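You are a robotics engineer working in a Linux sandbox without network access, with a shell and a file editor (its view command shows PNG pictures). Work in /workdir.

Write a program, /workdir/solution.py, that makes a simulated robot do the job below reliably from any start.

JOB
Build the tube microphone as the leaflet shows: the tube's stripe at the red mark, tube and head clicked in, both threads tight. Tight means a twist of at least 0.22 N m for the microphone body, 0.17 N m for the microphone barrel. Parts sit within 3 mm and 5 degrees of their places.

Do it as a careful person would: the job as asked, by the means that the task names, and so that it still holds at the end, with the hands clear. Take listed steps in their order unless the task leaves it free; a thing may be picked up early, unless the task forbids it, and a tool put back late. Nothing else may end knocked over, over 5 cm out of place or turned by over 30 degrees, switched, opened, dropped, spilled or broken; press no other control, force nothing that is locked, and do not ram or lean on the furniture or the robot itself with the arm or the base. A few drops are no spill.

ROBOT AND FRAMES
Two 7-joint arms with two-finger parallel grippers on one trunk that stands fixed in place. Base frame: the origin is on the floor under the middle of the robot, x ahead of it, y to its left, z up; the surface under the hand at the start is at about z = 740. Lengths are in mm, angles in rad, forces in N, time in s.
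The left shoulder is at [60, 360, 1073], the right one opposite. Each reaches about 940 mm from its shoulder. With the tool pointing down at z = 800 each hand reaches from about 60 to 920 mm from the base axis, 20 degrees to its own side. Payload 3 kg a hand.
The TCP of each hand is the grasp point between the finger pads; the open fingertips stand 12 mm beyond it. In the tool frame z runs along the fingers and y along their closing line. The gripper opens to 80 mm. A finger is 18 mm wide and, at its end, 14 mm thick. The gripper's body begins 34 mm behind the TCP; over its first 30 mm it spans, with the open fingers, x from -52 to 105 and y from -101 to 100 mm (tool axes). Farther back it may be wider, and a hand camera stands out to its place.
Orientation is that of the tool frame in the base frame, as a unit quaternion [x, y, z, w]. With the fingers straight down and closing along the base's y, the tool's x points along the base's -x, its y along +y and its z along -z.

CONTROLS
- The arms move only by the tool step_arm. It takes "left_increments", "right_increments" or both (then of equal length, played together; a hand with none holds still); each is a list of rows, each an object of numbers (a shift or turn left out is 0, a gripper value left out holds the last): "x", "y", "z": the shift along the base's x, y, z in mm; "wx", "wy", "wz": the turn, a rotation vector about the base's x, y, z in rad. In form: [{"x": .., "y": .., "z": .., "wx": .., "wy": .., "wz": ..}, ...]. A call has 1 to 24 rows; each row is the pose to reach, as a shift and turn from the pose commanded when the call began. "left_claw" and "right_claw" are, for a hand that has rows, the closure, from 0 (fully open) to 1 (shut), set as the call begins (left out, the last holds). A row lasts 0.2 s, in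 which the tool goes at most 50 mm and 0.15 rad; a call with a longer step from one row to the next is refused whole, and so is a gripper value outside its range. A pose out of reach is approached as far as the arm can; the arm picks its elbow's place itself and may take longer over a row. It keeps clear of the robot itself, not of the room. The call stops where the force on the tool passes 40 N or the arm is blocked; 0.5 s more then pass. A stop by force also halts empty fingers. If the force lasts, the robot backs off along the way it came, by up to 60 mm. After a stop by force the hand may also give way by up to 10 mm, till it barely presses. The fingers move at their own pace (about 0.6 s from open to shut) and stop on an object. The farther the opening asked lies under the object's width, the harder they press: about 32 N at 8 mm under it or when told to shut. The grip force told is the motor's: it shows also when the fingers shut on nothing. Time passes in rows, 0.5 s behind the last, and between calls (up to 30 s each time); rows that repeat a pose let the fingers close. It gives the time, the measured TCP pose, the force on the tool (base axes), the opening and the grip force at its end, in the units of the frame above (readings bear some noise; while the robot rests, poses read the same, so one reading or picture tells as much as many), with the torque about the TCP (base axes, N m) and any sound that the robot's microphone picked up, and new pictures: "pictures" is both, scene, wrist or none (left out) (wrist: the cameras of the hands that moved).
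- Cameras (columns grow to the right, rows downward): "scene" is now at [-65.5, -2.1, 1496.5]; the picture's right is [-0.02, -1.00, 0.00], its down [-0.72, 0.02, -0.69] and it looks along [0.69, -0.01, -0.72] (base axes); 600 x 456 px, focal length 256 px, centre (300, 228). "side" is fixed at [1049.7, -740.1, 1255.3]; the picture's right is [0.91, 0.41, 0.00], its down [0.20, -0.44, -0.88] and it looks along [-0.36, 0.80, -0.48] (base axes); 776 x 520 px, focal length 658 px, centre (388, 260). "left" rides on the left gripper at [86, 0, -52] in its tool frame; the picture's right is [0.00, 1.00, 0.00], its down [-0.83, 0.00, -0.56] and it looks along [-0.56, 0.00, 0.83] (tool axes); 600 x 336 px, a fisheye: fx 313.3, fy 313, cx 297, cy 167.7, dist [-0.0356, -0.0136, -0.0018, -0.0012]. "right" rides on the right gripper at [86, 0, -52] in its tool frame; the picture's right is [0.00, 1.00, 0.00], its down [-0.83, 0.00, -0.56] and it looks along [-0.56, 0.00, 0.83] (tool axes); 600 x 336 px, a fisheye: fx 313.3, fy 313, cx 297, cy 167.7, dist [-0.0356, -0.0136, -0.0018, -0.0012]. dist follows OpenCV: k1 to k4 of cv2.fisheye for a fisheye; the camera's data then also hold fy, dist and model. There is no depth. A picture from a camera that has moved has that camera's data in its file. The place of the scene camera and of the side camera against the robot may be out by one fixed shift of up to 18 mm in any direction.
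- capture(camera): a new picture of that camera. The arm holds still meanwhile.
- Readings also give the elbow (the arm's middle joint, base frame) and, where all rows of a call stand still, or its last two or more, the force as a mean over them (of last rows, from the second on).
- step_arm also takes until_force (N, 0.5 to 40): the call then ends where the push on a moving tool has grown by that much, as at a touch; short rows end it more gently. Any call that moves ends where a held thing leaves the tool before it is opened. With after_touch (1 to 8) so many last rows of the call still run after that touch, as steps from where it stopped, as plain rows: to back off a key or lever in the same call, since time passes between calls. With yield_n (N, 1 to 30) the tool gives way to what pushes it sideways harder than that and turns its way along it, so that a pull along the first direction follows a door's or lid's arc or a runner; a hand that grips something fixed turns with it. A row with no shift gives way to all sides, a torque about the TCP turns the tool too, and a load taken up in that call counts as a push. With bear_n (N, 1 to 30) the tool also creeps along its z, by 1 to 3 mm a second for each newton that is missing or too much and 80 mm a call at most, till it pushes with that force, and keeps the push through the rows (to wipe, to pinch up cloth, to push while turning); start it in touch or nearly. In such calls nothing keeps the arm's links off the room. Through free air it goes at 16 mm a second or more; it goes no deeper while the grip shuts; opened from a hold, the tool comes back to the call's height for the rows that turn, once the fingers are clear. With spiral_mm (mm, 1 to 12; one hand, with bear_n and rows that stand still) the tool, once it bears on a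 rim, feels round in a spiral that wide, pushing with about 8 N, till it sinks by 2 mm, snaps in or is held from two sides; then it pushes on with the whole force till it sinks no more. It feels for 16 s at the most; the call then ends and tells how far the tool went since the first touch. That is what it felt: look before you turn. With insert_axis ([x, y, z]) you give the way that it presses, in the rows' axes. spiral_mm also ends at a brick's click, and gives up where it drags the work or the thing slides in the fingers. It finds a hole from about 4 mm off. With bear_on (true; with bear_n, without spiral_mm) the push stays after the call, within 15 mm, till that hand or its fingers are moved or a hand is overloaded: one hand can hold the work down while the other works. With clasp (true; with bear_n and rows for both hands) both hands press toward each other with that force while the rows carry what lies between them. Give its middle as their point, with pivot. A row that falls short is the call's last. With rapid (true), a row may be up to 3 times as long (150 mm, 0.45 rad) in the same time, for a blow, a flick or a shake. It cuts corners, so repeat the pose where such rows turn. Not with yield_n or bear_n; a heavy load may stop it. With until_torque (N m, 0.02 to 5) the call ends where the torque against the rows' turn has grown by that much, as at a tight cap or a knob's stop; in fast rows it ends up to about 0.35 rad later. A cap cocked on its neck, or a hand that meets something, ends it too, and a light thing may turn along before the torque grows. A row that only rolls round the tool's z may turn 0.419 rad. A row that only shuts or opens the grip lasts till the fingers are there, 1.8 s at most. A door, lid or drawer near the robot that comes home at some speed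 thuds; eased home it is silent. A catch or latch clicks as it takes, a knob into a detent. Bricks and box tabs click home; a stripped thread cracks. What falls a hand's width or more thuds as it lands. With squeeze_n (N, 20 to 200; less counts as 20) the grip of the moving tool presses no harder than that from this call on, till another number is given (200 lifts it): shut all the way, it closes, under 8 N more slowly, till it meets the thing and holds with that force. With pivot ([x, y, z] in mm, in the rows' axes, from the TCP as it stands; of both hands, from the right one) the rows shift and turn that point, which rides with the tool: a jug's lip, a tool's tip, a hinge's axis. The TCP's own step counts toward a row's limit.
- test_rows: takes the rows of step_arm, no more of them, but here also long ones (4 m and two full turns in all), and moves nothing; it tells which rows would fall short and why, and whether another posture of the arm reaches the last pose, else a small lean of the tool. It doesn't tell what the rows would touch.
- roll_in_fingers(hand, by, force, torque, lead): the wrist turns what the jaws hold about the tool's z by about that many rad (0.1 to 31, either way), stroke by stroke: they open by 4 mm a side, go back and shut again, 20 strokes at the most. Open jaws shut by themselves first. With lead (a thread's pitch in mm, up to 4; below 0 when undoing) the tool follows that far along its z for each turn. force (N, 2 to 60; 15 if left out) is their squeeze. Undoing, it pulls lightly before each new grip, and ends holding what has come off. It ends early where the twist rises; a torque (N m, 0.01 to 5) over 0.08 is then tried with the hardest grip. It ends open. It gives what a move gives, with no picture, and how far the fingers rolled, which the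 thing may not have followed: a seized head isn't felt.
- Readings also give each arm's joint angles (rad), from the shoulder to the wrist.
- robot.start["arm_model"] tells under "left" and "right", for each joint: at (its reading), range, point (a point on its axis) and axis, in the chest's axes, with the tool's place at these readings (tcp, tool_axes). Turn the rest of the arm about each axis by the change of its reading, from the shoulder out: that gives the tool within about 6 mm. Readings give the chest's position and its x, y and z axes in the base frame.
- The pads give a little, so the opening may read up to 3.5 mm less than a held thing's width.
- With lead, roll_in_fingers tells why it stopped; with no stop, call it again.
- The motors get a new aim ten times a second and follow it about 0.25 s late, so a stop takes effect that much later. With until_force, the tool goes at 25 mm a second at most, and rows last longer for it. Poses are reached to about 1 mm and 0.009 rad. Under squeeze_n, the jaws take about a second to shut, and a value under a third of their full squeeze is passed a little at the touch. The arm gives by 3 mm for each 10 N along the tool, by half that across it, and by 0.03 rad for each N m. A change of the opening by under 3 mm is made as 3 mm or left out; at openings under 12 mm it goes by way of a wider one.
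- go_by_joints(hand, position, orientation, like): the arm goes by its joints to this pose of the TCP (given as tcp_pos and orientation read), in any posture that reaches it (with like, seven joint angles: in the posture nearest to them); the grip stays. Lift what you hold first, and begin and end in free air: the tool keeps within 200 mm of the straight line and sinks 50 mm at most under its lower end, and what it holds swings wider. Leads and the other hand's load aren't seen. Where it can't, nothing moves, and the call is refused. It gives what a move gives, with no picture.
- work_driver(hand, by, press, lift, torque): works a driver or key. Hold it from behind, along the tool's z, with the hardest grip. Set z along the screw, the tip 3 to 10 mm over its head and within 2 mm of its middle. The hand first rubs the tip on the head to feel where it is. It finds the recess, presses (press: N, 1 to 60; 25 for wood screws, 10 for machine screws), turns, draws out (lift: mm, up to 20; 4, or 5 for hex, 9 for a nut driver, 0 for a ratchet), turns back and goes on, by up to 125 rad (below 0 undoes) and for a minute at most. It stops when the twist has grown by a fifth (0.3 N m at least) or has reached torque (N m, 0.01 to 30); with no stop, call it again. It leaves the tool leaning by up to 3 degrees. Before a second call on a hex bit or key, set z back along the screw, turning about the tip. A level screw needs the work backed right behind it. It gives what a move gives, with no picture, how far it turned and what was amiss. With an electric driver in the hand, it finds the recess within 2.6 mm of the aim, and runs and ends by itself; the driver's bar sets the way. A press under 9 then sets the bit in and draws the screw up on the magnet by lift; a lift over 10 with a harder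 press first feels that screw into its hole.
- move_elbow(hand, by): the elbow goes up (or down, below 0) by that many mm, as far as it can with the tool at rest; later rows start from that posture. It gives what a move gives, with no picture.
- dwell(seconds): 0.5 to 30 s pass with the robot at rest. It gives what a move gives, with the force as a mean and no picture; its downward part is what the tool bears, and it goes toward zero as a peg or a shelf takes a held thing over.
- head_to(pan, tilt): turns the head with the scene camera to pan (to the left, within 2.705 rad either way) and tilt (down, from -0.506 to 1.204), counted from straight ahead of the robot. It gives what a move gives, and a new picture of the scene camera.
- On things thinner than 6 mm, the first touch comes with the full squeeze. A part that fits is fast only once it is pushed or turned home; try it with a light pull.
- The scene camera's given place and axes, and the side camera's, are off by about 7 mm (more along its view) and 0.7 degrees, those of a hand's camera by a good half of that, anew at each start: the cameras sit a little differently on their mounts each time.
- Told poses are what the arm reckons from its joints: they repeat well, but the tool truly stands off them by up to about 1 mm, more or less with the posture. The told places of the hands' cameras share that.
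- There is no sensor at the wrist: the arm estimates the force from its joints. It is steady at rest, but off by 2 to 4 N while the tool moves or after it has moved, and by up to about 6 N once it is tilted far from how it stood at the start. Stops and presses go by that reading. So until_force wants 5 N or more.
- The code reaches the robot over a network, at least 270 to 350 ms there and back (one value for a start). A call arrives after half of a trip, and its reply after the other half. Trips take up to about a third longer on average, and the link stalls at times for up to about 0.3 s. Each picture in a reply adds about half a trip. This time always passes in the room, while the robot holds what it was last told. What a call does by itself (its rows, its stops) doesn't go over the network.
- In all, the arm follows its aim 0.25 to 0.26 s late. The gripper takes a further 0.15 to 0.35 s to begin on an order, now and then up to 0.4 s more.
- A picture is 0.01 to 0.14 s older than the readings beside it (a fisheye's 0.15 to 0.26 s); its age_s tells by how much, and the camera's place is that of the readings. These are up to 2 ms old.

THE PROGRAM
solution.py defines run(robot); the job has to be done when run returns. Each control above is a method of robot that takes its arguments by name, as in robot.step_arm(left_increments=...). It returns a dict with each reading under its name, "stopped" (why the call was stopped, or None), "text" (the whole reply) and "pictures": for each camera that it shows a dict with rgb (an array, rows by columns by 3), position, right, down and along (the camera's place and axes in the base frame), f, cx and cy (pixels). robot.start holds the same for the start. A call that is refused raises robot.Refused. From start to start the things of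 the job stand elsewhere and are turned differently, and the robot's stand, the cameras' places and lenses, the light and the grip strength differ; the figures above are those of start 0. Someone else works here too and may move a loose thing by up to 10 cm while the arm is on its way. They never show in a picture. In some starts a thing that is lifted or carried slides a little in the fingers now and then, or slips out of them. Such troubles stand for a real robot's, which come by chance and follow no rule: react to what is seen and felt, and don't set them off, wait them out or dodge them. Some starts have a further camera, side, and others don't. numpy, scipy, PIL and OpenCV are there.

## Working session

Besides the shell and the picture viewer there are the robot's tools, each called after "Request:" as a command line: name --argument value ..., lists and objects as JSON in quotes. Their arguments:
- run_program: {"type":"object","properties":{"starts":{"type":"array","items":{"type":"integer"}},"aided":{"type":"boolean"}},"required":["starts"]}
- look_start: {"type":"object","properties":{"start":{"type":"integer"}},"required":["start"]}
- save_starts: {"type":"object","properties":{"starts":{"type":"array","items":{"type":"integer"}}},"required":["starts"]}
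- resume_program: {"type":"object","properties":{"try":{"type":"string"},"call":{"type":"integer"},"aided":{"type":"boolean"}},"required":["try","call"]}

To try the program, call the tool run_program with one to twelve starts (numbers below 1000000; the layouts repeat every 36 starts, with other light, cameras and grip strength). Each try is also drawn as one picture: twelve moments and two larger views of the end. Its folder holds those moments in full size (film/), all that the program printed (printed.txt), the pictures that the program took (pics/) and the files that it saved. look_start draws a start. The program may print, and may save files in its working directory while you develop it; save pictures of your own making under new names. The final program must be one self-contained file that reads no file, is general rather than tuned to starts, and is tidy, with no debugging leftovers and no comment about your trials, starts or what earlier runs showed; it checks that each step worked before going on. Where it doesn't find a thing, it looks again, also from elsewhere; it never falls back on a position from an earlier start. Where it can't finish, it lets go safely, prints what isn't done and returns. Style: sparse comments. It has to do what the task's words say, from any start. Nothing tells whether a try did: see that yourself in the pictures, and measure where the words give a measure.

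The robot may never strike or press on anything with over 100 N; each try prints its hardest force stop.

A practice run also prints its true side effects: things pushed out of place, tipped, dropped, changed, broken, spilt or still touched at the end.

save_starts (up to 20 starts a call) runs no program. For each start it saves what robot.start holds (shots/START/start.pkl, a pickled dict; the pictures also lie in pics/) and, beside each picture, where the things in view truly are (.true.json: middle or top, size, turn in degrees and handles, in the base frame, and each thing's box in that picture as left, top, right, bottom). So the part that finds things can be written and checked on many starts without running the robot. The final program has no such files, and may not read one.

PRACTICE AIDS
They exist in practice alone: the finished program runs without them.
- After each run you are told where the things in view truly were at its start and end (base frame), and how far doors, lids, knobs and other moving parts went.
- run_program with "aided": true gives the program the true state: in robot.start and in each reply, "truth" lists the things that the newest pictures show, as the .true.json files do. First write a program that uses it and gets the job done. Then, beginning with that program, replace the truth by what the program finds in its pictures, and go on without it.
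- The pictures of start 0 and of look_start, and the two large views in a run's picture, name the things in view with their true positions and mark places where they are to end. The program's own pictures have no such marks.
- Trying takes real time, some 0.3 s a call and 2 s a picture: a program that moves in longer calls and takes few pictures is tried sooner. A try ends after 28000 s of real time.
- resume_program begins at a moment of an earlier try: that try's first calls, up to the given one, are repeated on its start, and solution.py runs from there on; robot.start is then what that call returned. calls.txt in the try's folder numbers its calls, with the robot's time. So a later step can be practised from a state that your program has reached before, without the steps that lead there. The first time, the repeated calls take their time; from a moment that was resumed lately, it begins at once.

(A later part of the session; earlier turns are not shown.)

```bash
cd /workdir/dev; cat i_hands.py
```

```text
# ---------------------------------------------------------------- taking and passing parts

# Height of the grasp point on a part, and the width there: from its top end, and from its side.
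END_GRIP = {"washer": (13, 43), "body": (20, 52), "tube": (38, 27), "ring": (13, 39), "barrel": (76, 52),
            "head": (1, 50), "shield": (212, 10)}
SIDE_GRIP = {"tube": (8, 33), "barrel": (26, 52), "head": (-32, 23), "shield": (104, 12.6)}
SPARE_GRIPS = {"tube": ((8, 33), (28, 27), (40, 27)), "barrel": ((20, 52), (50, 52), (72, 52)),
               "body": ((8, 52), (20, 52), (42, 40))}
THREADS = ("body", "barrel")
PLAY = 16
ROLLS = np.array([spin(Z, yaw) for yaw in YAWS])
Grasp = namedtuple("Grasp", "pose width cost")
Choice = namedtuple("Choice", "hand grasp opening posture")


def end_grasps(name, leans=(0,)):
    height, width = END_GRIP[name]
    return [Grasp(grasp(height + min(8 * abs(lean), 3) * (height < 15), yaw, lean), width, 1.5 * abs(lean))
            for yaw in (YAWS[6::12] if name == "shield" else YAWS) for lean in {*leans, *np.negative(leans)}]


def side_grasps(name, leans=(0, -0.15, 0.15, 0.3, 0.5)):
    height, width = SIDE_GRIP[name]
    yaws, backs = (YAWS[::12], (6, 9)) if name == "shield" else (YAWS, (0, 5))
    return [Grasp(grasp(height, yaw, -np.pi / 2 - lean) @ shift(z=-back), width, abs(lean) + back / 10)
            for yaw in yaws for lean in leans for back in backs]


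def any_grasps(name, T):
    """Grasps that will do to bring a part to a better place, or to turn it over."""
    leans, tilt = np.arange(-9, 10) / 8, between(T[:3, 2], Z)
    over = lambda height, yaws, rolls, width: [
        Grasp(inv(T) @ shift(*put(T, height * Z)) @ grasp(0, yaw, lean) @ spin(X, roll), width, abs(lean))
        for yaw in yaws for lean in leans[1::2] for roll in rolls]
    if name == "head":
        return over(0, YAWS, (-0.25, 0, 0.25), 50)
    if name not in SPARE_GRIPS:
        return end_grasps(name, leans[1::2])
    grasps = [Grasp(grasp(height, yaw, flip * tilt + lean) @ shift(z=-3), width, abs(lean))
              for height, width in SPARE_GRIPS[name] for yaw in YAWS for lean in leans
              for flip in ((1,) if abs(T[2, 2]) > 0.9 else (-1, 1))]
    if name == "tube":
        grasps += over(22, bearing(T[:, 2]) + np.array([-0.5, 0.5]) * np.pi, (0,), 71)
    return grasps


def from_above(tool, steep):
    return tool[2, 2] < -steep and abs(tool[2, 1]) < 0.55


def laid_down(name, G, width):
    """The most usual way in which a part held at G can be put on the table, and its rank. None if there is none."""
    balls = hand_balls(min(width + PLAY, 80))
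    for rank, rest in enumerate(RESTS[name]):
        rests = rest @ (ROLLS if name in ROUND else ROLLS[::12])
        tools = rests @ G
        free = (tools[:, 2, :3] @ balls[:, :3].T + tools[:, 2, 3:] - balls[:, 3]).min(1) > 0
        if free.any():
            return rests[free][tools[free, 2, 2].argmin()], rank
    return None, None


def held_in(view, name, grip):
    return fit(SHAPES[name], view.holder @ grip, [view], (2, 2, 2, 1e-4, 0.05, 1e-4), view.holder)


def swing_in(views, name, grip):
    """The angle by which a part has plainly swung between the fingers, or 0."""
    share = lambda swing: np.mean([held_in(view, name, spin(Y, swing) @ grip)[1] for view in views])
    return 0 if share(0) > 0.6 else max(np.arange(-5, 6) / 5, key=lambda swing: share(swing) + 0.12 * (swing == 0))


class Hands(Scout):
    makeshift = False  # whether the held part has to be set down and taken anew

    def choose(self, name, grasps, hands=HANDS, play=PLAY, steep=0.6):
        """The hand that can best take a part, with its best grasp, or None."""
        T, options = self.things[name], []
        for width in {g.width for g in grasps}:
            closed, opening = hand_balls(width + 4), min(width + play, 80)
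            fit_for = [g for g in grasps if g.width == width and from_above(T @ g.pose, steep)
                       and (SHAPES[name].distance(put(g.pose, closed[:, :3])) > closed[:, 3]).all()]
            for hand in hands if fit_for else ():
                paths = [[*backed(T @ g.pose, 80, 40, 15, 0), moved(T @ g.pose, 25 * Z)] for g in fit_for]
                scores, postures = self.plan(hand, paths, opening, skip=(OTHER[hand], name))
                options += [(score - g.cost - 2 * abs((T @ g.pose)[2, 1]), Choice(hand, g, opening, q))
                            for score, g, q in zip(scores, fit_for, postures) if score > -np.inf]
        return max(options, key=lambda option: option[0])[1] if options else None

    def best_grasp(self, name, users):
        """A grasp that gets the part by its top end into one of these hands, at once or by passing it."""
        givers = [OTHER[hand] for hand in users]
        if self.things[name][2, 2] < 0.9:
            return name in SIDE_GRIP and self.choose(name, side_grasps(name), givers)
        return (self.choose(name, end_grasps(name), users)
                or name not in THREADS and self.choose(name, end_grasps(name, (0.15, 0.3, 0.45)), users)
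                or name == "shield" and self.choose(name, side_grasps(name, (-0.3, -0.4, -0.5)), givers, steep=0))

    def spare_grasp(self, name, below=np.inf):
        """A grasp from which the part can be set down elsewhere, on a rest ranked below this."""
        T, grasps, steep = self.things[name], [], 0.35 + 0.25 * self.caution
        if name == "shield" and T[2, 2] > 0.9:
            return self.choose(name, end_grasps(name, (0, 0.3)))
        for g in any_grasps(name, T) if name in ROUND else side_grasps(name):
            rest, rank = laid_down(name, g.pose, g.width) if from_above(T @ g.pose, steep) else (None, None)
            if rest is not None and rank < below:
                grasps.append(g._replace(cost=g.cost + 1 + (rest @ g.pose)[2, 2] + 4 * rank))
        return self.choose(name, grasps, steep=steep) or self.choose(name, grasps, play=8, steep=steep)

    def sight(self, hand, name):
        """Looks at a thing close up. Tells whether it is there."""
        view, T = self.look(hand), self.things[name]
        if name == "foot":
            self.sight_work(view)
            return True
        if T[2, 2] > 0.9 and (name == "shield" or T[2, 3] > TABLE + 10):
            return self.note(name, *fit(SHAPES[name], T, [view], STANDING, others=self.known(name, "rack")), 0.3)
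        return self.spot(name, view)

    def close_in(self, hand, name, G, width, T):
        """Feels its way to the grasp G on a part at T, and shuts the fingers. Draws back if that fails."""
        opening = self.opening(hand)
        self.glide(hand, T @ G @ shift(z=-25))
        self.step(hand, T @ G, 25, until_force=12)
        if gap(self.at[hand], T @ G) < 4:
            self.jaws(hand, max(width - (5.5 if name == "ring" else 12), 0))
        if not width - min(8, width / 2) < self.opening(hand) < width + 3 or self.slack(hand):
            self.jaws(hand, opening)
            self.glide(hand, T @ G @ shift(z=-80))
            raise Trouble(f"the fingers didn't get hold of the {name}")
        self.held[hand], self.widths[hand] = (name, inv(G)), self.opening(hand)

    def pick(self, name, choice):
        """Grips a part, unless a close look shows that the grasp won't do."""
        hand, G, planned = choice.hand, choice.grasp.pose, self.things[name]
        self.park(OTHER[hand])
        self.jaws(hand, choice.opening)
        self.travel(hand, choice.posture)
        for distance in (80, 40):
            if not self.sight(hand, name):
                raise Trouble(f"the {name} isn't where it was")
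            T = rolled_like(self.things[name], planned) if name in ROUND else self.things[name]
            path = backed(T @ G, distance, 40, 15, 0)
            if (gap(T, planned) > 15 or between(T[:3, 2], planned[:3, 2]) > 0.3
                    or self.plan(hand, [path], choice.opening, from_here=True, skip=(name,))[0][0] == -np.inf):
                return False
            self.glide(hand, path[0])
            self.glide(hand, path[1])
            planned = T
        self.close_in(hand, name, G, choice.grasp.width, T)
        del self.things[name]
        return True

    def check_load(self, hand):
        """A picture of the held part, which also tells how far that has slid in the fingers."""
        view, (name, grip) = self.look(hand), self.held[hand]
        T, share = fit(SHAPES[name], view.tool @ grip, [view], (3, 0.2, 3, 1e-4, 1e-4, 1e-4), view.tool)
        if share > 0.35 and name != "ring":  # the ring is squeezed out of its shape
            self.held[hand] = name, inv(view.tool) @ T
        return view

    def open_up(self, hand):
        name, grip = self.held.pop(hand)
        self.things[name] = self.at[hand] @ grip
        self.jaws(hand, min(self.widths[hand] + PLAY, 80))

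    def let_go(self, hand, back=60):
        if hand in self.held:
            self.open_up(hand)
        self.glide(hand, self.at[hand] @ shift(z=-back))

    def free_spots(self):
        """Places on the mat, the roomiest and nearest to the middle first."""
        spots = lattice(range(440, 821, 30), range(-330, 331, 30), (TABLE + 20,), 0)[:, :3]
        room = np.minimum(self.room(spots), self.room(spots + 80 * Z))
        merit = np.minimum(room, 130) - 0.15 * np.linalg.norm(spots[:, :2] - (600, 0), axis=1)
        return [shift(*spots[k, :2], TABLE) for k in np.argsort(-merit) if room[k] > 55]

    def put_down(self, hand, users=None):
        """Sets the held part down, where it can be taken well for these hands."""
        self.check_load(hand)
        name, grip = self.held[hand]
        rest, rank = laid_down(name, inv(grip) @ shift(z=-2), self.widths[hand])
        for spot in self.free_spots()[:40] if rest is not None else ():
            places = spot @ ROLLS @ rest
            paths = [[moved(T, 65 * Z), *backed(T, 0, 60)] for T in places @ inv(grip)]
            scores, postures = self.plan(hand, paths, self.widths[hand] + PLAY, (name, grip), floor=TABLE - 2, skip=(OTHER[hand],))
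            for k in np.argsort(-scores)[:min(4, (scores > -np.inf).sum())]:
                self.things[name] = places[k]
                handy = not users or self.best_grasp(name, users) or rank and self.spare_grasp(name, rank)
                del self.things[name]
                if handy:
                    self.park(OTHER[hand])
                    self.travel(hand, postures[k])
                    for force in (6, 18):  # a part that hangs askew touches early, and is pressed flat
                        if gap(self.at[hand], paths[k][1]) > 6:
                            self.step(hand, moved(paths[k][1], -3 * Z), 18, until_force=force)
                    self.let_go(hand)
                    self.things[name] = places[k]
                    return
        raise Trouble(f"there is no room to set the {name} down")

    def meet(self, holder, own, theirs, opening):
        """Slants the held part between the hands, and brings the other one before the grasp `theirs`."""
        other = OTHER[holder]
        name, grip = self.held[holder]
        grip = rolled_like(grip, inv(own))
        self.held[holder] = name, grip
        side = self.arms[holder if own[2, 2] < -0.7 else other].side
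        sites = np.array([shift(x, y, z) @ spin(Z, yaw + side * np.pi / 2) @ spin(Y, np.pi / 4) @ shift(z=-END_GRIP[name][0])
                          for x in range(450, 751, 60) for y in range(-200, 201, 100) for z in (860, 900, 950, 1000)
                          for yaw in (-0.5, 0, 0.5)])
        sweep = circle(110, END_GRIP[name][0] + 55, 20)[0]
        sites = sites[[self.room(put(T, sweep)).min() > 40 for T in sites]]
        holding, first = self.plan(holder, [backed(T @ inv(grip), 0, 50, 100) for T in sites], 60, (name, grip), skip=(other,))
        coming, _ = self.plan(other, [backed(T @ theirs, 80, 40, 0) for T in sites], opening, skip=(holder,))
        merit = holding + coming - sites[:, 2, 3] / 150
        for k in np.argsort(-merit)[:min(12, (merit > -np.inf).sum())]:
            if self.plan(other, [backed(sites[k] @ theirs, 80, 40, 0)], opening, partner=first[k], skip=(name,))[0][0] > -np.inf:
                self.park(other)
                self.travel(holder, first[k])
                self.jaws(other, opening)
                self.check_load(holder)
                self.go(other, [backed(self.at[holder] @ self.held[holder][1] @ theirs, 80, 40, 0)], skip=(name,))
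                return
        raise Trouble(f"there is no room for both hands at the {name}")

    def watch(self, holder):
        """The other hand's picture of the held part."""
        view = self.look(OTHER[holder])
        view.holder = self.at[holder]
        view.blockers.append((view.holder, hand_solid(self.opening(holder))))
        return view

    def face(self, holder):
        """Brings the other hand before the free end of the held part. Gives its grasp and width there."""
        name, grip = self.held[holder]
        end = grasp(END_GRIP[name][0], np.pi if name in ROUND else np.pi / 2), END_GRIP[name][1]
        side = side_grasps(name)[0][:2]
        own, theirs = (end, side) if grip[2, 2] < -0.7 else (side, end)
        self.meet(holder, own[0], theirs[0], theirs[1] + PLAY)
        return theirs

    def hand_over(self, giver):
        """Passes a part that is held from its side to the other hand's grip on its top end, or the other way."""
        taker, name = OTHER[giver], self.held[giver][0]
        G, width = self.face(giver)
        for _ in range(2):
            T, _ = held_in(self.watch(giver), *self.held[giver])
            self.glide(taker, T @ G @ shift(z=-50))
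        self.close_in(taker, name, G, width, T)
        del self.held[giver]
        self.jaws(giver, 80)
        self.glide(giver, self.at[giver] @ shift(z=-80))

    def pushes(self, name, way):
        """Paths on which the shut fingers come down just behind a part, and push it this way."""
        T, balls = self.things[name], hand_balls(0)
        for x, y, yaw, lean, roll in self.random.uniform(-1, 1, (200, 5)) * (8, 8, np.pi, 0.4, 0.3):
            tool = shift(*put(T, BULK[name][:, :3]).mean(0)[:2] + (x, y), TABLE + 18) @ grasp(0, yaw, lean) @ spin(X, roll)
            while (SHAPES[name].distance(put(inv(T) @ tool, balls[:, :3])) - balls[:, 3]).min() < 5:
                tool = moved(tool, -4 * way)
            yield [*backed(tool, 80, 0), moved(tool, 30 * way), *backed(moved(tool, 60 * way), 0, 80)]

    def push_clear(self, name):
        """Pushes a part that no grasp fits towards more room."""
        points, paths, gains = put(self.things[name], BULK[name][:, :3]), [], []
        for way in ROLLS[:, :3, 0] if name in ROUND else ():
            rooms = [self.room(points + length * way, name).min() for length in range(0, 61, 10)]
            if min(rooms) > min(rooms[0] - 1, 8) and rooms[-1] > rooms[0] + 5:
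                paths += self.pushes(name, way)
                gains += [rooms[-1] / 30 - 3 * path[0][2, 2] for path in paths[len(gains):]]
        rates = {hand: (self.plan(hand, paths, 0, skip=(OTHER[hand], name))[0] + gains).max() for hand in HANDS if paths}
        hand, rate = max(rates.items(), key=second, default=(None, -np.inf))
        if rate == -np.inf:
            raise Trouble(f"no hand can take the {name}")
        self.park(OTHER[hand])
        self.jaws(hand, 0)
        _, begin, _, end, _ = paths[self.go(hand, paths, -np.array(gains), skip=(name,))]
        self.glide(hand, begin @ shift(z=-30))
        if not self.step(hand, begin, 25, until_force=8):
            self.step(hand, end, 20, until_force=10)
        self.things[name] = moved(self.things[name], 0.7 * (self.at[hand] - begin)[:3, 3] * (1, 1, 0))
        self.let_go(hand, 80)
        self.jaws(hand, 80)
        self.spot(name, self.look(hand))

    def take(self, name, users):
        """Gets a part by its top end into one of these hands, and tells which."""
        for _ in range(14):
            hand = next(iter(self.held), None)
            if hand and self.makeshift:
                self.empty(users)
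            elif hand and self.held[hand][1][2, 2] > -0.7:
                self.hand_over(hand)
            elif hand:
                return hand
            elif name not in self.things:
                raise Trouble(f"the {name} isn't to be seen")
            else:
                best = self.best_grasp(name, users)
                choice, self.makeshift = best or self.spare_grasp(name), not best
                if not choice and self.caution > 0:
                    self.caution -= 0.5
                elif not choice:
                    self.push_clear(name)
                elif self.pick(name, choice):
                    self.glide(choice.hand, moved(self.at[choice.hand], 25 * Z), 60)
        raise Trouble(f"no hand can take the {name}")

    def empty(self, users=None):
        """Sets down what is held."""
        for hand, (name, grip) in list(self.held.items()):
            if laid_down(name, inv(grip) @ shift(z=-2), self.widths[hand])[0] is None and name in SIDE_GRIP:
                self.hand_over(hand)
            self.put_down(next(iter(self.held)), users)
```

```bash
cd /workdir/dev; cat k_build.py; cat z_debug.py
```

```text
# ---------------------------------------------------------------- building

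# How far above its seat a part may stand once it has entered, before it is pushed or screwed home.
ENTERED = {"washer": 4, "body": 8.5, "tube": 5.5, "ring": 9, "barrel": 9, "head": 8, "shield": 4}
CLICKS = ("tube", "head")
# Where the fingertips can press on a part: its top, and their opening.
TOPS = {"washer": (14, 20), "tube": (58, 0), "ring": (12, 31), "head": (24.6, 0), "shield": (220, 0)}
RING_DROP = 30  # pinched, the ring is oval and would jam on the glass; let go this high, it slides down by itself
TWIST = {"body": 0.35, "barrel": 0.27}
DEGREES = np.radians(np.arange(360))
AROUND = np.c_[np.cos(DEGREES), np.sin(DEGREES), 0 * DEGREES]


def peak(profile):
    """Angle and height of the highest narrow peak in a profile round a circle."""
    best = sum(np.roll(profile, k) for k in range(-3, 4)).argmax()
    near = np.arange(-12, 13)
    values = np.roll(profile, -best)[near]
    weights = np.maximum(values - values.max() / 2, 1e-9)
    return np.radians(best + weights @ near / weights.sum()), values.max()


def base_profile(view, T):
    """Paleness round the tube's base, where it faces the camera."""
    points = put(T, 16.4 * AROUND[:, None] + np.linspace(3, 13, 11)[:, None] * Z)
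    facing = (unit(view.eye - points[:, 5]) * (AROUND @ T[:3, :3].T)).sum(1) > 0.4
    pale = np.percentile(sample(view.logs, view.project(points))[..., 1:].mean(-1), 25, axis=1)
    return np.ma.array(pale - np.median(pale[facing]), mask=~facing)


def stripe_in(profiles):
    """A glint stays put while the tube turns, so the stripe is what all pictures agree on."""
    profiles = np.ma.array(profiles)
    return peak((profiles.min(0) + np.ma.median(profiles, 0)).filled(0) / 2)


class Builder(Planner):
    def set_on(self, hand):
        """Lines the held part up over its seat, and lowers it till it has entered."""
        name, grip = self.held[hand]
        entry = SEATS[name][2]
        yaws = {"tube": (0,), "shield": (0, np.pi)}.get(name, YAWS)
        goal = lambda yaw, lift: moved(self.seat(name) @ spin(Z, yaw) @ inv(self.held[hand][1]), lift * Z)
        self.park(OTHER[hand])
        paths = [[goal(yaw, lift) for lift in (entry + 30, entry, 0)] for yaw in yaws]
        scores, postures = self.plan(hand, paths, self.widths[hand] + PLAY, skip=(name,))
        if scores.max() == -np.inf:
            raise Trouble(f"the {hand} arm can't set the {name} on")
        best = np.argmax(scores - (name in THREADS) * 0.1 * abs(postures[:, 6] - self.arms[hand].middle))
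        yaw = yaws[best]
        self.travel(hand, postures[best])
        for lift in (entry + 12, entry + 5, entry + 5):
            view = self.check_load(hand)
            self.sight_work(view, [(view.tool @ self.held[hand][1], SHAPES[name])])
            self.glide(hand, goal(yaw, lift), 40)
        self.step(hand, goal(yaw, RING_DROP if name == "ring" else -2), 15, until_force=7)
        highest = RING_DROP + 4 if name == "ring" else ENTERED[name]
        if self.height(hand) > highest and name != "ring":
            self.step(hand, self.at[hand], rest=2, bear_n=10, spiral_mm=3, insert_axis=[0, 0, -1])
        if self.height(hand) > highest or name == "barrel" and not self.snapped:
            self.glide(hand, goal(yaw, entry + 20), 30)
            raise Trouble(f"the {name} doesn't go on")

    def height(self, hand):
        """How far the held part is above its seat."""
        name, grip = self.held[hand]
        return (self.told(hand) @ grip)[2, 3] - self.seat(name)[2, 3]

    def click_in(self, hand, name):
        for force, speed in ((24, 4), (31, 4), (37, 4), (40, 15)):
            if not self.snapped:
                self.step(hand, moved(self.at[hand], -(ENTERED[name] + 0.3 * force) * Z), speed, until_force=force)
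        if not self.snapped:
            self.glide(hand, moved(self.at[hand], 35 * Z), 30)
            raise Trouble(f"the {name} doesn't click in")

    def tamp(self, name):
        """Presses a part that has entered home with the fingertips. Tells which hand did it."""
        top, opening = TOPS[name]
        goal = lambda yaw, lift: self.seat(name) @ grasp(top + 12 + lift, yaw)
        paths = [[goal(yaw, lift) for lift in (ENTERED[name] + 50, 3)] for yaw in YAWS]
        hand = max(self.empty_hands(), key=lambda hand: self.plan(hand, paths, opening, skip=(OTHER[hand], name))[0].max())
        self.park(OTHER[hand])
        self.jaws(hand, opening)
        yaw = YAWS[self.go(hand, paths, skip=(name,))]
        self.sight_work(self.look(hand))
        self.glide(hand, goal(yaw, ENTERED[name] + 8))
        self.step(hand, goal(yaw, -5), 15, until_force=10)
        if name in CLICKS:
            self.click_in(hand, name)
        self.glide(hand, goal(yaw, 50))
        self.jaws(hand, 80)
        return hand

    def twist(self, hand):
        """Turns the tool on a little, and gives the torque about it."""
        self.step(hand, self.at[hand] @ spin(Z, 0.028), rest=1)
        return self.reading[f"{hand}_moment"][2]

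    def tighten(self, hand, squeeze):
        """Tells whether a twist well over the one asked for was reached. Single readings are too noisy for that."""
        arm = self.arms[hand]
        back = min(arm.side * (self.joints(hand)[6] - arm.middle) + 1.2, 0)
        self.glide(hand, rolled_like(shift(*self.at[hand][:3, 3]) @ DOWN, self.at[hand]) @ spin(Z, back))
        idle, twists = np.mean([self.twist(hand) for _ in range(5)]), [0] * 6
        self.jaws(hand, 0, squeeze)
        tight = False
        while not tight and len(twists) < 30:
            twists.append(self.twist(hand) - idle)
            tight = min(twists[-2:]) > 0.5 or np.mean(twists[-3:]) > 0.43 or np.mean(twists[-6:]) > 0.36
        self.jaws(hand, self.widths[hand] + PLAY)
        return tight

    def screw_on(self, hand):
        name, grip = self.held.pop(hand)
        self.things[name] = rolled_like(self.seat(name), self.at[hand] @ grip)
        for turns, squeeze in ((2.5, 25), (2.5, 25), (1, 32), (1, 200), (1, 25)):  # a harder grip shakes the reading
            stopped = self.call("roll_in_fingers", hand=hand, by=2 * np.pi * turns, force=15, torque=TWIST[name], lead=1.5)["stopped"]
            self.at[hand] = self.told(hand)
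            if (stopped or turns == 1) and self.tighten(hand, squeeze):
                return
        self.let_go(hand)
        raise Trouble(f"the {name} doesn't get tight")

    def roll_range(self, hand):
        """The least and the greatest angle that the wrist has room to roll to."""
        arm, q = self.arms[hand], self.joints(hand)
        Q = line(np.r_[q[:6], arm.low[6] + 0.15], np.r_[q[:6], arm.high[6] - 0.15], 0.1)
        blocked = Q[self.clearance(hand, Q, self.opening(hand), self.held[hand]) < 0, 6]
        return max(blocked[blocked < q[6]] + 0.1, default=Q[0, 6]), min(blocked[blocked > q[6]] - 0.1, default=Q[-1, 6])

    def inspect(self, hand):
        """Turns the held part before the other hand's camera, to learn its tilt and where the tube's stripe is."""
        if gap(*self.at.values()) > 200:
            self.face(hand)
        else:
            self.check_load(hand)
        (name, grip), now = self.held[hand], self.joints(hand)[6]
        near, far = sorted(self.roll_range(hand), key=lambda end: abs(end - now))
        views = []
        for roll in np.linspace(near, far, 9) if name == "tube" else [np.clip(far, now - np.pi / 2, now + np.pi / 2)]:
            self.swing(hand, np.r_[self.joints(hand)[:6], roll])
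            views.append(self.watch(hand))
        swing = swing_in(views[::2], name, grip)
        poses = [held_in(view, name, spin(Y, swing) @ grip)[0] for view in views]
        tilts = [rotvec((inv(view.holder) @ T @ inv(grip))[:3, :3])[1] for view, T in zip(views, poses)]
        grip = spin(Y, np.average(tilts, weights=[(view.holder[:3, 1] @ view.tool[:3, 2]) ** 2 for view in views])) @ grip
        self.held[hand] = name, grip
        if swing:
            self.makeshift = True
            raise Trouble(f"the {name} has swung in the fingers")
        if name == "tube":
            angle, strength = stripe_in([base_profile(view, T) for view, T in zip(views, poses)])
            if strength < 0.25:
                raise Trouble("the tube's stripe isn't to be seen")
            self.held[hand] = name, grip @ spin(Z, angle)

    def find_mark(self, view):
        """Sets the built body's x through its red mark."""
        T, others = self.things["body"], self.known("body")
        T, _ = fit(SHAPES["body"], T, [view], (2, 2, 1, 1e-4, 1e-4, 1e-4), others=others)
        points = put(T, AROUND[:, None] * np.linspace(13, 18, 6)[:, None] + 48 * Z)
        redness = (sample(view.logs, view.project(points)) @ (1, -1, 0)).mean(1)
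        angle, strength = peak(redness - np.median(redness))
        if strength < 0.2:
            raise Trouble("the body's red mark isn't to be seen")
        self.things["body"], _ = fit(SHAPES["body"], T @ spin(Z, angle), [view], (1, 1, 0.5, 1e-4, 1e-4, 0.03),
                                     others=others)

    def stands_at(self, name, view):
        """How far above its seat the picture shows a part that isn't held; infinite if it hasn't entered."""
        self.sight_work(view)
        seat = rolled_like(self.seat(name), self.things.get(name, UPRIGHT)) if name in ROUND else self.seat(name)
        T, share = max((fit(SHAPES[name], moved(seat, lift * Z), [view], (1, 1, 1.5, 0.01, 0.01, 1e-4), others=self.known(name))
                        for lift in range(0, int(ENTERED[name]) + 1, 4)), key=second)
        height, doubt = T[2, 3] - seat[2, 3], 0.52 if name in ("body", "ring", "barrel") else 0.38
        return height if height > -4 and self.note(name, T, share, doubt) else np.inf

    def fit_new(self, name):
        """Brings a part from the table to its seat. Tells which hand did it."""
        users = self.users(name) or self.users(name, 0, np.max)
        if not users:
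            raise FootMoved("the foot is out of reach")
        hand = self.take(name, users)
        if name in SIDE_GRIP and name in ROUND:
            self.inspect(hand)
        self.set_on(hand)
        if name in THREADS:
            self.screw_on(hand)
        elif name in CLICKS:
            self.click_in(hand, name)
        elif name != "ring":
            self.step(hand, moved(self.at[hand], -8 * Z), 8, until_force=10)
        self.let_go(hand)
        return hand

    def fit_again(self, name):
        """Drives home a part that has entered its seat. Tells which hand did it."""
        if name not in THREADS:
            return self.tamp(name)
        choice = self.best_grasp(name, HANDS)
        if not choice or not self.pick(name, choice):
            raise Trouble(f"no hand can take hold of the {name} again")
        self.screw_on(choice.hand)
        self.let_go(choice.hand)
        return choice.hand

    def add(self, name):
        """Takes one step of the leaflet, from wherever the part is by now."""
        if name == "barrel" and not self.snapped:  # the tube was heard to come out
            self.empty()
            self.tamp("tube")
        entered = name in self.things and gap(self.things[name], self.seat(name)) < ENTERED[name]
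        view = self.look(self.fit_again(name) if entered else self.fit_new(name))
        if self.stands_at(name, view) > (ENTERED[name] if entered else 4.5):  # driven home twice, touch outweighs sight
            raise Trouble(f"the {name} doesn't sit in its place")
        if name == "body":
            self.find_mark(view)
        if name == "barrel":
            self.snapped = False  # from here on the sounds are the head's
        if name == "shield" and not self.snapped:
            self.tamp("head")
        self.built.append(name)

    def find_work(self, *others):
        last = self.things["foot"]
        on_foot = {part: inv(last) @ self.things[part] for part in self.built}
        self.find(["foot", *others])
        foot = self.things.setdefault("foot", last)
        self.things.update({part: foot @ T for part, T in on_foot.items()})

    def on_seat(self, name):
        view = self.peer(put(self.seat(name), END_GRIP[name][0] * Z), 70)
        return self.stands_at(name, view) < np.inf

    def pluck_ring(self):
        """Feels for a ring that is cocked on the tube's top, and lifts it off. Tells whether it was there."""
        hand, (height, width) = self.users("ring", 0, np.max)[0], END_GRIP["ring"]
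        places = lambda: moved(self.seat("ring"), (RING_DROP - 4) * Z) @ ROLLS
        self.things.pop("ring", None)
        self.park(OTHER[hand])
        self.jaws(hand, 60)
        best = self.go(hand, [backed(T @ grasp(height), 70, 0) for T in places()])
        self.sight_work(self.look(hand))
        try:
            self.close_in(hand, "ring", grasp(height), width, places()[best])
        except Trouble:
            return False
        self.makeshift = True
        self.glide(hand, moved(self.at[hand], 45 * Z), 20)
        return True

    def regroup(self, name, doubt_foot):
        """Finds out where things are after a step that failed."""
        last = [*self.at.values(), *([self.things[name]] if name in self.things else [])]
        by_seat = name in SEATS and min(np.hypot(*(T - self.seat(name))[:2, 3]) for T in last) < 40
        for hand in self.empty_hands():
            path = backed(self.at[hand], 0, 50)
            if self.at[hand][2, 3] < TABLE + 150 and self.plan(hand, [path[1:]], self.opening(hand), from_here=True)[0][0] > -np.inf:
                self.glide(hand, path[1])
            if self.held:
                self.park(hand)
        if name == "foot":
            return self.find_work(*LOOSE)
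        if doubt_foot:
            self.find_work()
            if name == "washer":
                self.place_foot()
        if self.held or by_seat and (self.on_seat(name) or name == "ring" and self.pluck_ring()):
            return
        self.find(["rack", "shield"] if name == "shield" else [part for part in LOOSE if part not in self.built])
        if "tube" not in self.built:
            self.study_tube()
        if name not in self.things and not by_seat and not self.on_seat(name) and name == "ring":
            self.pluck_ring()

    def persist(self, name, action, attempts):
        """Repeats a step till it has worked. Tells whether it has."""
        trouble = None
        for attempt in range(attempts):
            self.caution, self.whim = 1.0, 0.3 if trouble else 0.0
            self.makeshift |= attempt % 3 == 2
            try:
                if trouble:
                    self.regroup(name, isinstance(trouble, FootMoved) or attempt == 3)
                action()
                return True
            except SETBACKS as caught:
                trouble = caught
                print(f"Trouble with the {name}: {trouble}.")
        return False

    def build(self):
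        self.survey()
        self.persist("foot", self.place_foot, 4)
        for name in SEATS:
            if not self.persist(name, lambda: self.add(name), 8):
                raise Trouble(f"the {name} couldn't be put in place")

    def withdraw(self):
        self.empty()
        for hand in HANDS:
            self.park(hand)


def run(robot):
    job = Builder(robot)
    for action in (job.build, job.withdraw):
        try:
            action()
        except SETBACKS as trouble:
            print(f"Stopped: {trouble}.")
    missing = [name for name in SEATS if name not in job.built]
    print(f"Not fitted: {', '.join(missing)}." if missing else "The microphone is built.")


# ================================================================ DEBUG (dev only)
import pickle, time, re, copy
np.set_printoptions(precision=2, suppress=True, linewidth=200)
DBG = dict(n=0, views=[], log=None, truth={}, t0=time.time())
def dlog(*a):
    if DBG['log'] is None: DBG['log'] = open('log.txt', 'w')
    print(f"[{DBG['n']}]", *a, file=DBG['log'], flush=True)
_call = Rig.call
def _dcall(self, control, **k):
    try: r = _call(self, control, **k)
    except Refusal as e:
        dlog('REFUSED', e, k.get('hand'), np.array(k.get('like', 0)), 'from', self.joints(k.get('hand', 'left'))); DBG['refused'] = DBG.get('refused', 0) + 1; raise
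    DBG['n'] += 1
    hand = k.get('hand') or k.get('camera') or ('left' if 'left_increments' in k else 'right')
    opts = {a: (round(b, 2) if isinstance(b, float) else b) for a, b in k.items() if not a.endswith('increments') and a not in ('position', 'like', 'orientation', 'hand', 'camera') and (a, b) != ('squeeze_n', 200)}
    rows = k.get(hand + '_increments')
    way = np.array([rows[-1].get(c, 0) for c in ('x', 'y', 'z', 'wx', 'wy', 'wz')]) if rows else ''
    extra = [l for l in r['text'].split('\n') if not re.match(r'(left_|right_|time_s|chest|head pan)', l)] if control != 'capture' else []
    g = self.reading
    if not DBG.get('quiet') or r['stopped']: dlog(f"t{g['time_s']:.0f}", control, hand, way, opts, '->', np.array(g[hand + '_tcp_pos']), 'F', np.array(g[hand + '_ft_force']), 'M', np.array(g[hand + '_moment']), 'w', g[hand + '_grip_width'], g[hand + '_finger_force'], re.sub(r"\w+ joints allow[^]]*]|the commanded pose.*|stops so far: \d+, the hardest at \d+ N", '', ' '.join(extra)))
    for t in r.get('truth', ()):
        DBG['truth'][t['name']] = t
    return r
Rig.call = _dcall
_look = Rig.look
def _dlook(self, hand):
    v = _look(self, hand)
    v.n, v.fits = DBG['n'], []
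    DBG['views'].append(dict(n=v.n, hand=hand, picture=v.picture, mount=v.mount, opening=v.opening, cast=v.cast, fits=v.fits,
                             things=dict(self.things), held=dict(self.held), at=dict(self.at), truth=dict(DBG['truth'])))
    return v
Rig.look = _dlook
_fit = fit
def fit(shape, T, views, freedom, frame=None, others=()):
    R, share = _fit(shape, T, views, freedom, frame, others)
    axes = np.eye(3) if frame is None else frame[:3, :3]
    if len(views) == 1 and hasattr(views[0], 'fits'):
        name = next((n for n, s in SHAPES.items() if s is shape), 'group')
        v = views[0]
        v.fits.append((name, R, share, v.project(put(R, visible_outline(v, shape, R, others)[0])), __import__('sys')._getframe(1).f_code.co_name))
        if v.fits[-1][-1] != 'settle' and __import__('sys')._getframe(3).f_code.co_name != '<lambda>' and (v.fits[-1][-1] != '<lambda>' or freedom[4] + freedom[5] < 0.05):
            dlog('   fit', name, v.fits[-1][-1], f'{share:.2f}', 'at', R[:3, 3], 'moved', (R[:3, 3] - T[:3, 3]) @ axes, np.degrees(rotvec(R[:3, :3] @ T[:3, :3].T) @ axes))
    return R, share
def _wrap(cls, name, show=lambda self, r, a: ''):
    f = getattr(cls, name)
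    def g(self, *a, **k):
        r = f(self, *a, **k)
        dlog('  ', name, *[x for x in a if isinstance(x, str)], show(self, r, a))
        return r
    setattr(cls, name, g)
_P = lambda T: f"{T[:3, 3]} hd {np.degrees(bearing(T[:, 2 if T[2, 2] < .99 else 0])):.0f} tilt {np.degrees(np.arccos(np.clip(T[2, 2], -1, 1))):.0f}"
_wrap(Search, 'best', lambda s, r, a: f'{s.name} q {r[1]:.2f} {_P(r[0])}')
_wrap(Scout, 'spot', lambda s, r, a: f'{r} {_P(s.things[a[0]])}')
_wrap(Hands, 'choose', lambda s, r, a: r and f'{r.hand} w{r.grasp.width} cost {r.grasp.cost:.2f}')
_stripe = stripe_in
def stripe_in(p):
    r = _stripe(p); dlog('   stripe', np.degrees(r[0]).round(1), round(r[1], 2), [(round(np.degrees(a)), round(float(b), 2)) for a, b in (peak(x.filled(0)) for x in p)]); return r
_swing = swing_in
def swing_in(views, name, grip):
    r = _swing(views, name, grip); dlog('   swing_in', name, r); return r
def TR(name):
    t = DBG['truth'].get({'foot':'microphone foot','washer':'shock washer','ring':'tube damper ring','body':'microphone body','tube':'microphone tube','barrel':'microphone barrel','head':'capsule head','shield':'pop shield'}[name])
    return t and f"TRUE {name} {t['centre']} yaw {t['yaw']} tilt {t['tilt']} z {t['foot_top_z']}"
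def checkpoint(job, tag):
    dlog('CHECKPOINT', tag)
    pickle.dump({k: v for k, v in job.__dict__.items() if k not in ('robot', 'reading', 'fences')} | dict(n=DBG['n'], fence_ends=[b.ends for b in job.fences], reading={k: v for k, v in job.reading.items() if k != 'pictures'}, arms=None, model={k: job.reading.get(k) for k in ('arm_model', 'chest position')}), open(f'cp_{DBG["n"]}_{tag}.pkl', 'wb'))
def restore(robot, cls, blob):
    import base64
    st = pickle.loads(base64.b64decode(blob))
    robot.start.update({k: v for k, v in st['model'].items() if k not in robot.start})
    job = cls(robot); DBG['n'] = st.pop('n')
    job.fences = [Box(*e) for e in st.pop('fence_ends')]
    for k in ('arms', 'model', 'reading'): st.pop(k)
    job.__dict__.update(st)
    return job
def dump():
    for d in DBG['views']:
        d['picture'] = dict(d['picture'])
        d['picture']['rgb'] = cv2.imencode('.png', d['picture']['rgb'])[1]
    pickle.dump(DBG['views'], open('views.pkl', 'wb'))
    print('calls', DBG['n'], 'real', round(time.time() - DBG['t0']))

_wrap(Builder, 'height', lambda s, r, a: f'{s.held[a[0]][0]} {r:.1f}')
_wrap(Builder, 'stands_at', lambda s, r, a: f'{r:.1f} {TR(a[0])}')
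_wrap(Planner, 'foot_course', lambda s, r, a: f'{_P(s.things["foot"])} -> ' + str([([d is drag for d in DRAGS].index(True), len(way) - 1, _P(way[-1])) for drag, way in r]))
_wrap(Hands, 'push_clear'); _wrap(Hands, 'put_down'); _wrap(Hands, 'hand_over')
_tw = Builder.twist
def _twist(self, hand):
    DBG['quiet'] = True; r = _tw(self, hand); DBG['quiet'] = False; DBG.setdefault('tw', []).append(r); return r
Builder.twist = _twist
_wrap(Builder, 'tighten', lambda s, r, a: f"{r} {DBG.pop('tw')}")
_persist = Builder.persist
def _dpersist(self, name, *a):
    checkpoint(self, name); r = _persist(self, name, *a); dlog('DONE', name, r, TR(name)); return r
_wrap(Scout, 'sight_work', lambda s, r, a: f"{_P(s.things['foot'])} {TR('foot')}")
_wrap(Hands, 'check_load', lambda s, r, a: f"{s.held[a[0]][0]} at {inv(s.held[a[0]][1])[:3, 3]} z {s.held[a[0]][1][:3, 2]} {TR(s.held[a[0]][0])}")
_wrap(Builder, 'pluck_ring', lambda s, r, a: r)
Builder.persist = _dpersist
_print = print
def print(*a, **k):
    e = __import__('sys').exception()
    if 'file' not in k and e and not isinstance(e, Trouble): a += (__import__('traceback').format_exc(),)
    if 'file' not in k: dlog('PRINT', *a); _print(f"[{DBG['n']}]", *a)
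    else: _print(*a, **k)
```

```bash
cd /workdir/dev; cat all.sh; cat mock.py; cat Tcp.py; cat Tmoved.py; ls ../runs | tail -30
```

```text
#!/bin/bash
# all.sh script [starts...]
f=$1; shift; L=("$@"); [ ${#L[@]} = 0 ] && L=($(seq 0 35))
printf '%s\n' "${L[@]}" | OMP_NUM_THREADS=1 OPENBLAS_NUM_THREADS=1 xargs -P2 -n2 python3 $f | sort -n -s
"""mock.py starts... : runs the whole flow kinematically with perfect sight"""
exec(open('/workdir/dev/off.py').read().split("if __name__")[0]); exec(open('/workdir/dev/top.py').read())
import traceback
class Mock(Builder):
    def call(self,control,**k):
        self.ncalls+=1; g=self.reading; stopped=None
        hand=k.get('hand') or ('left' if 'left_increments' in k else 'right'); arm=self.arms[hand]; q=self.joints(hand)
        if control=='go_by_joints': q=np.array(k['like'])
        elif control=='step_arm':
            T=arm.tool(q)
            for r in k[hand+'_increments']:
                G=pose(T[:3,3]+[r['x'],r['y'],r['z']],turn([r['wx'],r['wy'],r['wz']])@T[:3,:3])
                Q,ok=arm.solve(G,q,20)
                if not ok[0] or arm.ease(Q)[0]<-0.01 : self.notes.append(f'short {sys._getframe(2).f_code.co_name}/{sys._getframe(3).f_code.co_name}'); break
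                q=Q[0]
            if hand+'_claw' in k:
                want=80*(1-k[hand+'_claw']); fr=sys._getframe(3)
                g[hand+'_grip_width']=fr.f_locals['width']-1.5 if fr.f_code.co_name=='close_in' else want; g[hand+'_finger_force']=30*(fr.f_code.co_name=='close_in')
            if 'until_force' in k and k['until_force']>20: self.snapped=True
        elif control=='roll_in_fingers': stopped='twist'
        T=arm.tool(q); g[hand+'_joint angles']=q; g[hand+'_tcp_pos']=T[:3,3]; g[hand+'_orientation']=Rotation.from_matrix(T[:3,:3]).as_quat()
        return dict(stopped=stopped,text='')
    def look(self,hand):
        class V: tool=self.at[hand]
        return V
    def sight(self,hand,name):
        T=self.things[name]
        if name=='foot': self.things[name]=shift(*T[:2,3],TABLE)@spin(Z,bearing(T[:,0]))
        return True
    def check_load(self,hand): return self.look(hand)
    def sight_work(self,*a,**k):
        if k.get('doubt') and NOISE:
            stud=k['pivot'][0,3]<0; P=shift(*k['pivot'][:2,3])
            self.things['foot']=self.things['foot']@P@shift(*RNG.normal(0,(2.5,1.5)))@spin(Z,RNG.normal(0,.1 if stud else .015))@inv(P)
    def watch(self,h): return self.at[h]
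    def survey(self):
        for hand in HANDS:
            self.call('go_by_joints',hand=hand,like=self.joints(hand)); self.at[hand]=self.told(hand)
            self.glide(hand, moved(self.at[hand], max(1110 - self.at[hand][2, 3], 0) * Z))
        self.overview(STATIONS[0]); self.study_tube()
    def overview(self,st):
        self.casts=dict.fromkeys(HANDS,0); return super().overview(st)
    def spot(self,*a): return True
    def find(self,names): pass
    def tighten(self,hand,w): return True
    def inspect(self,hand):
        if gap(*self.at.values())>200: self.face(hand)
        name,grip=self.held[hand]; now=self.joints(hand)[6]
        near,far=sorted(self.roll_range(hand),key=lambda e:abs(e-now))
        if abs(far-near)<5: self.notes.append(f'roll {name} {abs(far-near):.1f}')
        for roll in np.linspace(near,far,9) if name=='tube' else [np.clip(far,now-np.pi/2,now+np.pi/2)]: self.swing(hand,np.r_[self.joints(hand)[:6],roll])
        if name=='tube': self.held[hand]=name,grip@spin(Z,RNG.uniform(0,6.3))
    def find_mark(self,v): pass
    def push_clear(self,n): T=self.things[n]; super().push_clear(n); self.notes.append(f'nudge {n} {(self.things[n]-T)[:2,3].round()}')
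    def hand_over(self,h): self.notes+=['pass shield']*(self.held[h][0]=='shield'); super().hand_over(h)
    def stands_at(self,name,view):
        if sys._getframe(1).f_code.co_name=='on_seat': return np.inf
        self.things[name]=self.seat(name); return 0
    def put_down(self,hand,users=None):
        n=self.held[hand][0]; self.notes.append('fetch '+n); super().put_down(hand,users)
    def drag_foot(self,drag,n): r=super().drag_foot(drag,n); self.notes.append('Bt- Bt+ Bs- Bs+ St- St+ Ss-'.split()[[d is drag for d in DRAGS].index(True)]+f'{n}'+'?'*(not r)); return r
    def foot_course(self):
        t=time.time(); d=self.detours(self.things['foot']); r=super().foot_course(); self.notes.append(f'd{d:.1f}({time.time()-t:.0f}s)'); return r
    def persist(self,name,action,n):
        if os.environ.get('FOOT') and name!='foot': return True
        k={'body':2,'shield':0,'barrel':1}.get(name)
        if os.environ.get('DROP') and k is not None:
            was=self.things.pop(name)[:2,3]
            while True:
                T=shift(*(was+RNG.normal(0,70,2)),TABLE)@spin(Z,RNG.uniform(0,6.3))@RESTS[name][k]
                if self.room(put(T,BULK[name][:,:3])).min()>10: break
            self.things[name]=T; self.notes.append(f'[{name} {T[:2,3].round()} {np.degrees(bearing(T[:,2])):.0f}]')
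        self.caution=1
        try: action(); self.notes+=['daring '+name]*(self.caution<1 and name!='foot')
        except Trouble as e:
            self.notes.append(f'!!{name}: {e}'); cv2.imwrite(f'/tmp/top{self.s:02d}{name}.png',top(self,(),0.4,f'{self.s} {name}'))
            pickle.dump({k:v for k,v in self.__dict__.items() if k not in('robot','arms')},open(f'/tmp/fail{self.s}{name}.pkl','wb'))
            self.held={}
            if name!='foot': self.things[name]=self.seat(name); self.built.append(name)
        return True
def mock(s):
    w=world(s); j=Mock(w.robot); j.things=w.things; j.ncalls=0; j.notes=[]; j.s=s
    for n,p in MISSING.get(s,{}).items(): j.things[n]=p
    if NOISE:
        for n in j.things: j.things[n]=moved(j.things[n],(*RNG.normal(0,1.5,2),0))
    if os.environ.get('MOVE'):
        for n in RNG.choice(['foot',*[n for n in LOOSE if n in j.things]],int(os.environ['MOVE']),replace=False):
            for _ in range(500):
                a=RNG.uniform(0,6.3); d=RNG.uniform(50,100); T=moved(j.things[n],(d*np.cos(a),d*np.sin(a),0)); P=put(T,BULK[n][:,:3])
                if j.room(P,n).min()>15 and P[:,0].max()<960 and P[:,0].min()>380: j.things[n]=T; j.notes.append(f'[{n} {T[:2,3].round()}]'); break
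    return j
def held_in(view,name,grip): return view@grip,1
NOISE=int(os.environ.get('SEED',0))>0
MISSING={}
RNG=np.random.default_rng([int(os.environ.get('SEED',0)),int(sys.argv[1]) if len(sys.argv)>1 else 0])
if __name__=='__main__':
  for s in map(int,sys.argv[1:]):
    t0=time.time(); j=mock(s); j.notes+=['no '+n for n in SEATS if n not in j.things]
    try: j.build(); j.withdraw()
    except Exception: j.notes.append(traceback.format_exc(-3))
    print(f'{s:2d}',round(time.time()-t0),j.ncalls,' | '.join(j.notes),flush=True)
exec(open('/workdir/dev/off.py').read().split("if __name__")[0]); exec(open('/workdir/dev/top.py').read())
def cp(run,tag,cls=None):
    f=glob.glob(f'/workdir/runs/*{run}/cp_*_{tag}.pkl')[-1]; st=pickle.load(open(f,'rb'))
    r=R(); r.start=start(int(run.split('start')[1])%36); j=(cls or Builder)(r)
    j.fences=[Box(*e) for e in st.pop('fence_ends')]; rd=st.pop('reading')
    for k in('arms','model','n'): st.pop(k)
    j.__dict__.update(st); j.reading.update(rd); return j
import sys; ARGS=sys.argv[1:]; sys.argv=sys.argv[:2]
exec(open('/workdir/dev/mock.py').read().split("if __name__=='__main__':\n  for s in map")[0])
for s in map(int,ARGS):
    j=mock(s); f=f'/tmp/placed{s}.pkl'
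    if os.path.exists(f): j.things=pickle.load(open(f,'rb'))
    else:
        j.survey(); j.place_foot(); pickle.dump(j.things,open(f,'wb'))
    rng=np.random.default_rng(s); out=[]; cnt=np.zeros(5,int); j.caution=1; users=j.users('body')
    for name in SEATS:
        if name in LOOSE and name in j.things:
            T0=j.things[name]
            for k in range(6):
                a=rng.uniform(0,6.3); d=rng.uniform(65,100); T=moved(T0,(d*np.cos(a),d*np.sin(a),0)); P=put(T,BULK[name][:,:3])
                if j.room(P,name).min()<10 or P[:,0].max()>970 or P[:,0].min()<370: continue
                j.things[name]=T; j.caution=1; lvl=0
                if not j.best_grasp(name,users):
                    for lvl,j.caution in ((1,1),(2,.5),(3,0),(4,None)):
                        if lvl==4 or j.spare_grasp(name): break
                cnt[lvl]+=1
                if lvl>2: out.append(f'{"!!" if lvl==4 else ""}{name}{T[:2,3].round()}')
                if lvl==4: j.caution=1; pickle.dump(j.things,open(f'/tmp/stuck{s}_{name}{k}.pkl','wb'))
        j.things[name]=j.seat(name)
    print(s,cnt,' '.join(out),flush=True)
033_start153
034_start153
035_start153
036_start153
037_start22
038_start192
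038_start195
038_start196
038_start199
038_start200
038_start201
038_start202
038_start204
038_start206
038_start209
038_start212
038_start215
039_start212
040_start216
040_start217
040_start219
040_start220
040_start225
040_start231
040_start232
040_start236
040_start240
040_start242
040_start246
040_start248
```

```bash
cd /workdir/dev; time SEED=3 ./all.sh mock.py 2>&1 | cut -c1-220
```

```text
 0 21 289 d23.0(5s) | Bs+6 | d1.0(2s) | fetch head
 1 34 329 d22.9(6s) | Bt-2 | Bs+3 | d0.0(7s) | Bs-3 | St-5 | d0.0(6s) | Bs+2 | d0.0(2s)
 2 12 240 d0.0(2s)
 3 43 294 d23.0(19s) | Bs+9 | St+9 | d0.0(9s) | Bt-1 | d0.0(2s)
 4 43 304 d21.3(12s) | Ss-6 | Bt-5 | d1.0(18s) | Bt-10 | d0.0(2s) | !!washer: the left arm can't set the washer on
 5 12 253 d1.0(2s) | fetch head
 6 14 229 d0.0(2s)
 7 11 229 d0.0(2s)
 8 11 230 d0.0(2s)
 9 19 272 d21.9(7s) | Bt-5 | Bs+3 | d0.0(2s)
10 11 248 d0.0(2s)
11 12 235 d0.0(2s)
12 16 266 d1.0(3s) | fetch head
13 13 229 d0.0(2s)
14 11 235 d0.0(1s)
15 52 388 d22.3(18s) | St+9 | St+8 | d8.0(10s) | St-2 | Bs+1 | d4.0(7s) | fetch washer | fetch body | fetch tube | fetch head
16 59 380 d20.0(12s) | Bt+8 | d3.0(17s) | Bt-3 | St-4 | d20.0(3s) | Bt+1 | d1.0(12s) | fetch washer | fetch ring | fetch head
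17 13 251 d0.0(2s)
18 21 253 d20.0(7s) | Bt-4 | d0.0(2s)
19 19 266 d20.0(6s) | Bt+6 | d1.0(2s) | fetch barrel
20 23 275 d23.0(11s) | Bt+8 | Bs+7 | d0.0(2s)
21 31 271 d2.0(11s) | Bs-1 | Bt-7 | d1.0(2s) | nudge tube [  0. -42.] | daring tube
22 16 257 d2.0(2s) | daring tube | fetch head
23 12 252 d0.0(1s)
24 74 290 d20.0(27s) | Ss-2 | d2.0(33s) | fetch barrel | pass shield
25 14 254 d1.0(2s) | fetch head
26 33 287 d2.0(18s) | Bt-2 | St-6 | d1.0(2s) | fetch barrel
27 14 236 d0.0(3s)
28 12 231 d0.0(2s)
29 23 277 d20.0(2s) | Bs+1 | d1.0(6s) | Bt-1 | St+2 | d0.0(2s)
30 27 331 d20.0(8s) | Bs+2 | Bt-9 | d2.0(2s) | fetch tube | fetch head
31 35 261 d1.0(11s) | Bs+1 | d0.0(11s) | Bs+1 | d0.0(2s)
32 29 336 d21.4(7s) | Bt-9 | d3.0(4s) | fetch body | fetch tube | fetch head
33 13 234 d0.0(2s)
34 17 249 d1.0(3s) | fetch tube
35 34 277 d2.0(10s) | St-7 | d1.0(10s) | Bs-1 | d0.0(2s)
real	7m28.920s
user	14m8.575s
sys	0m7.157s
```

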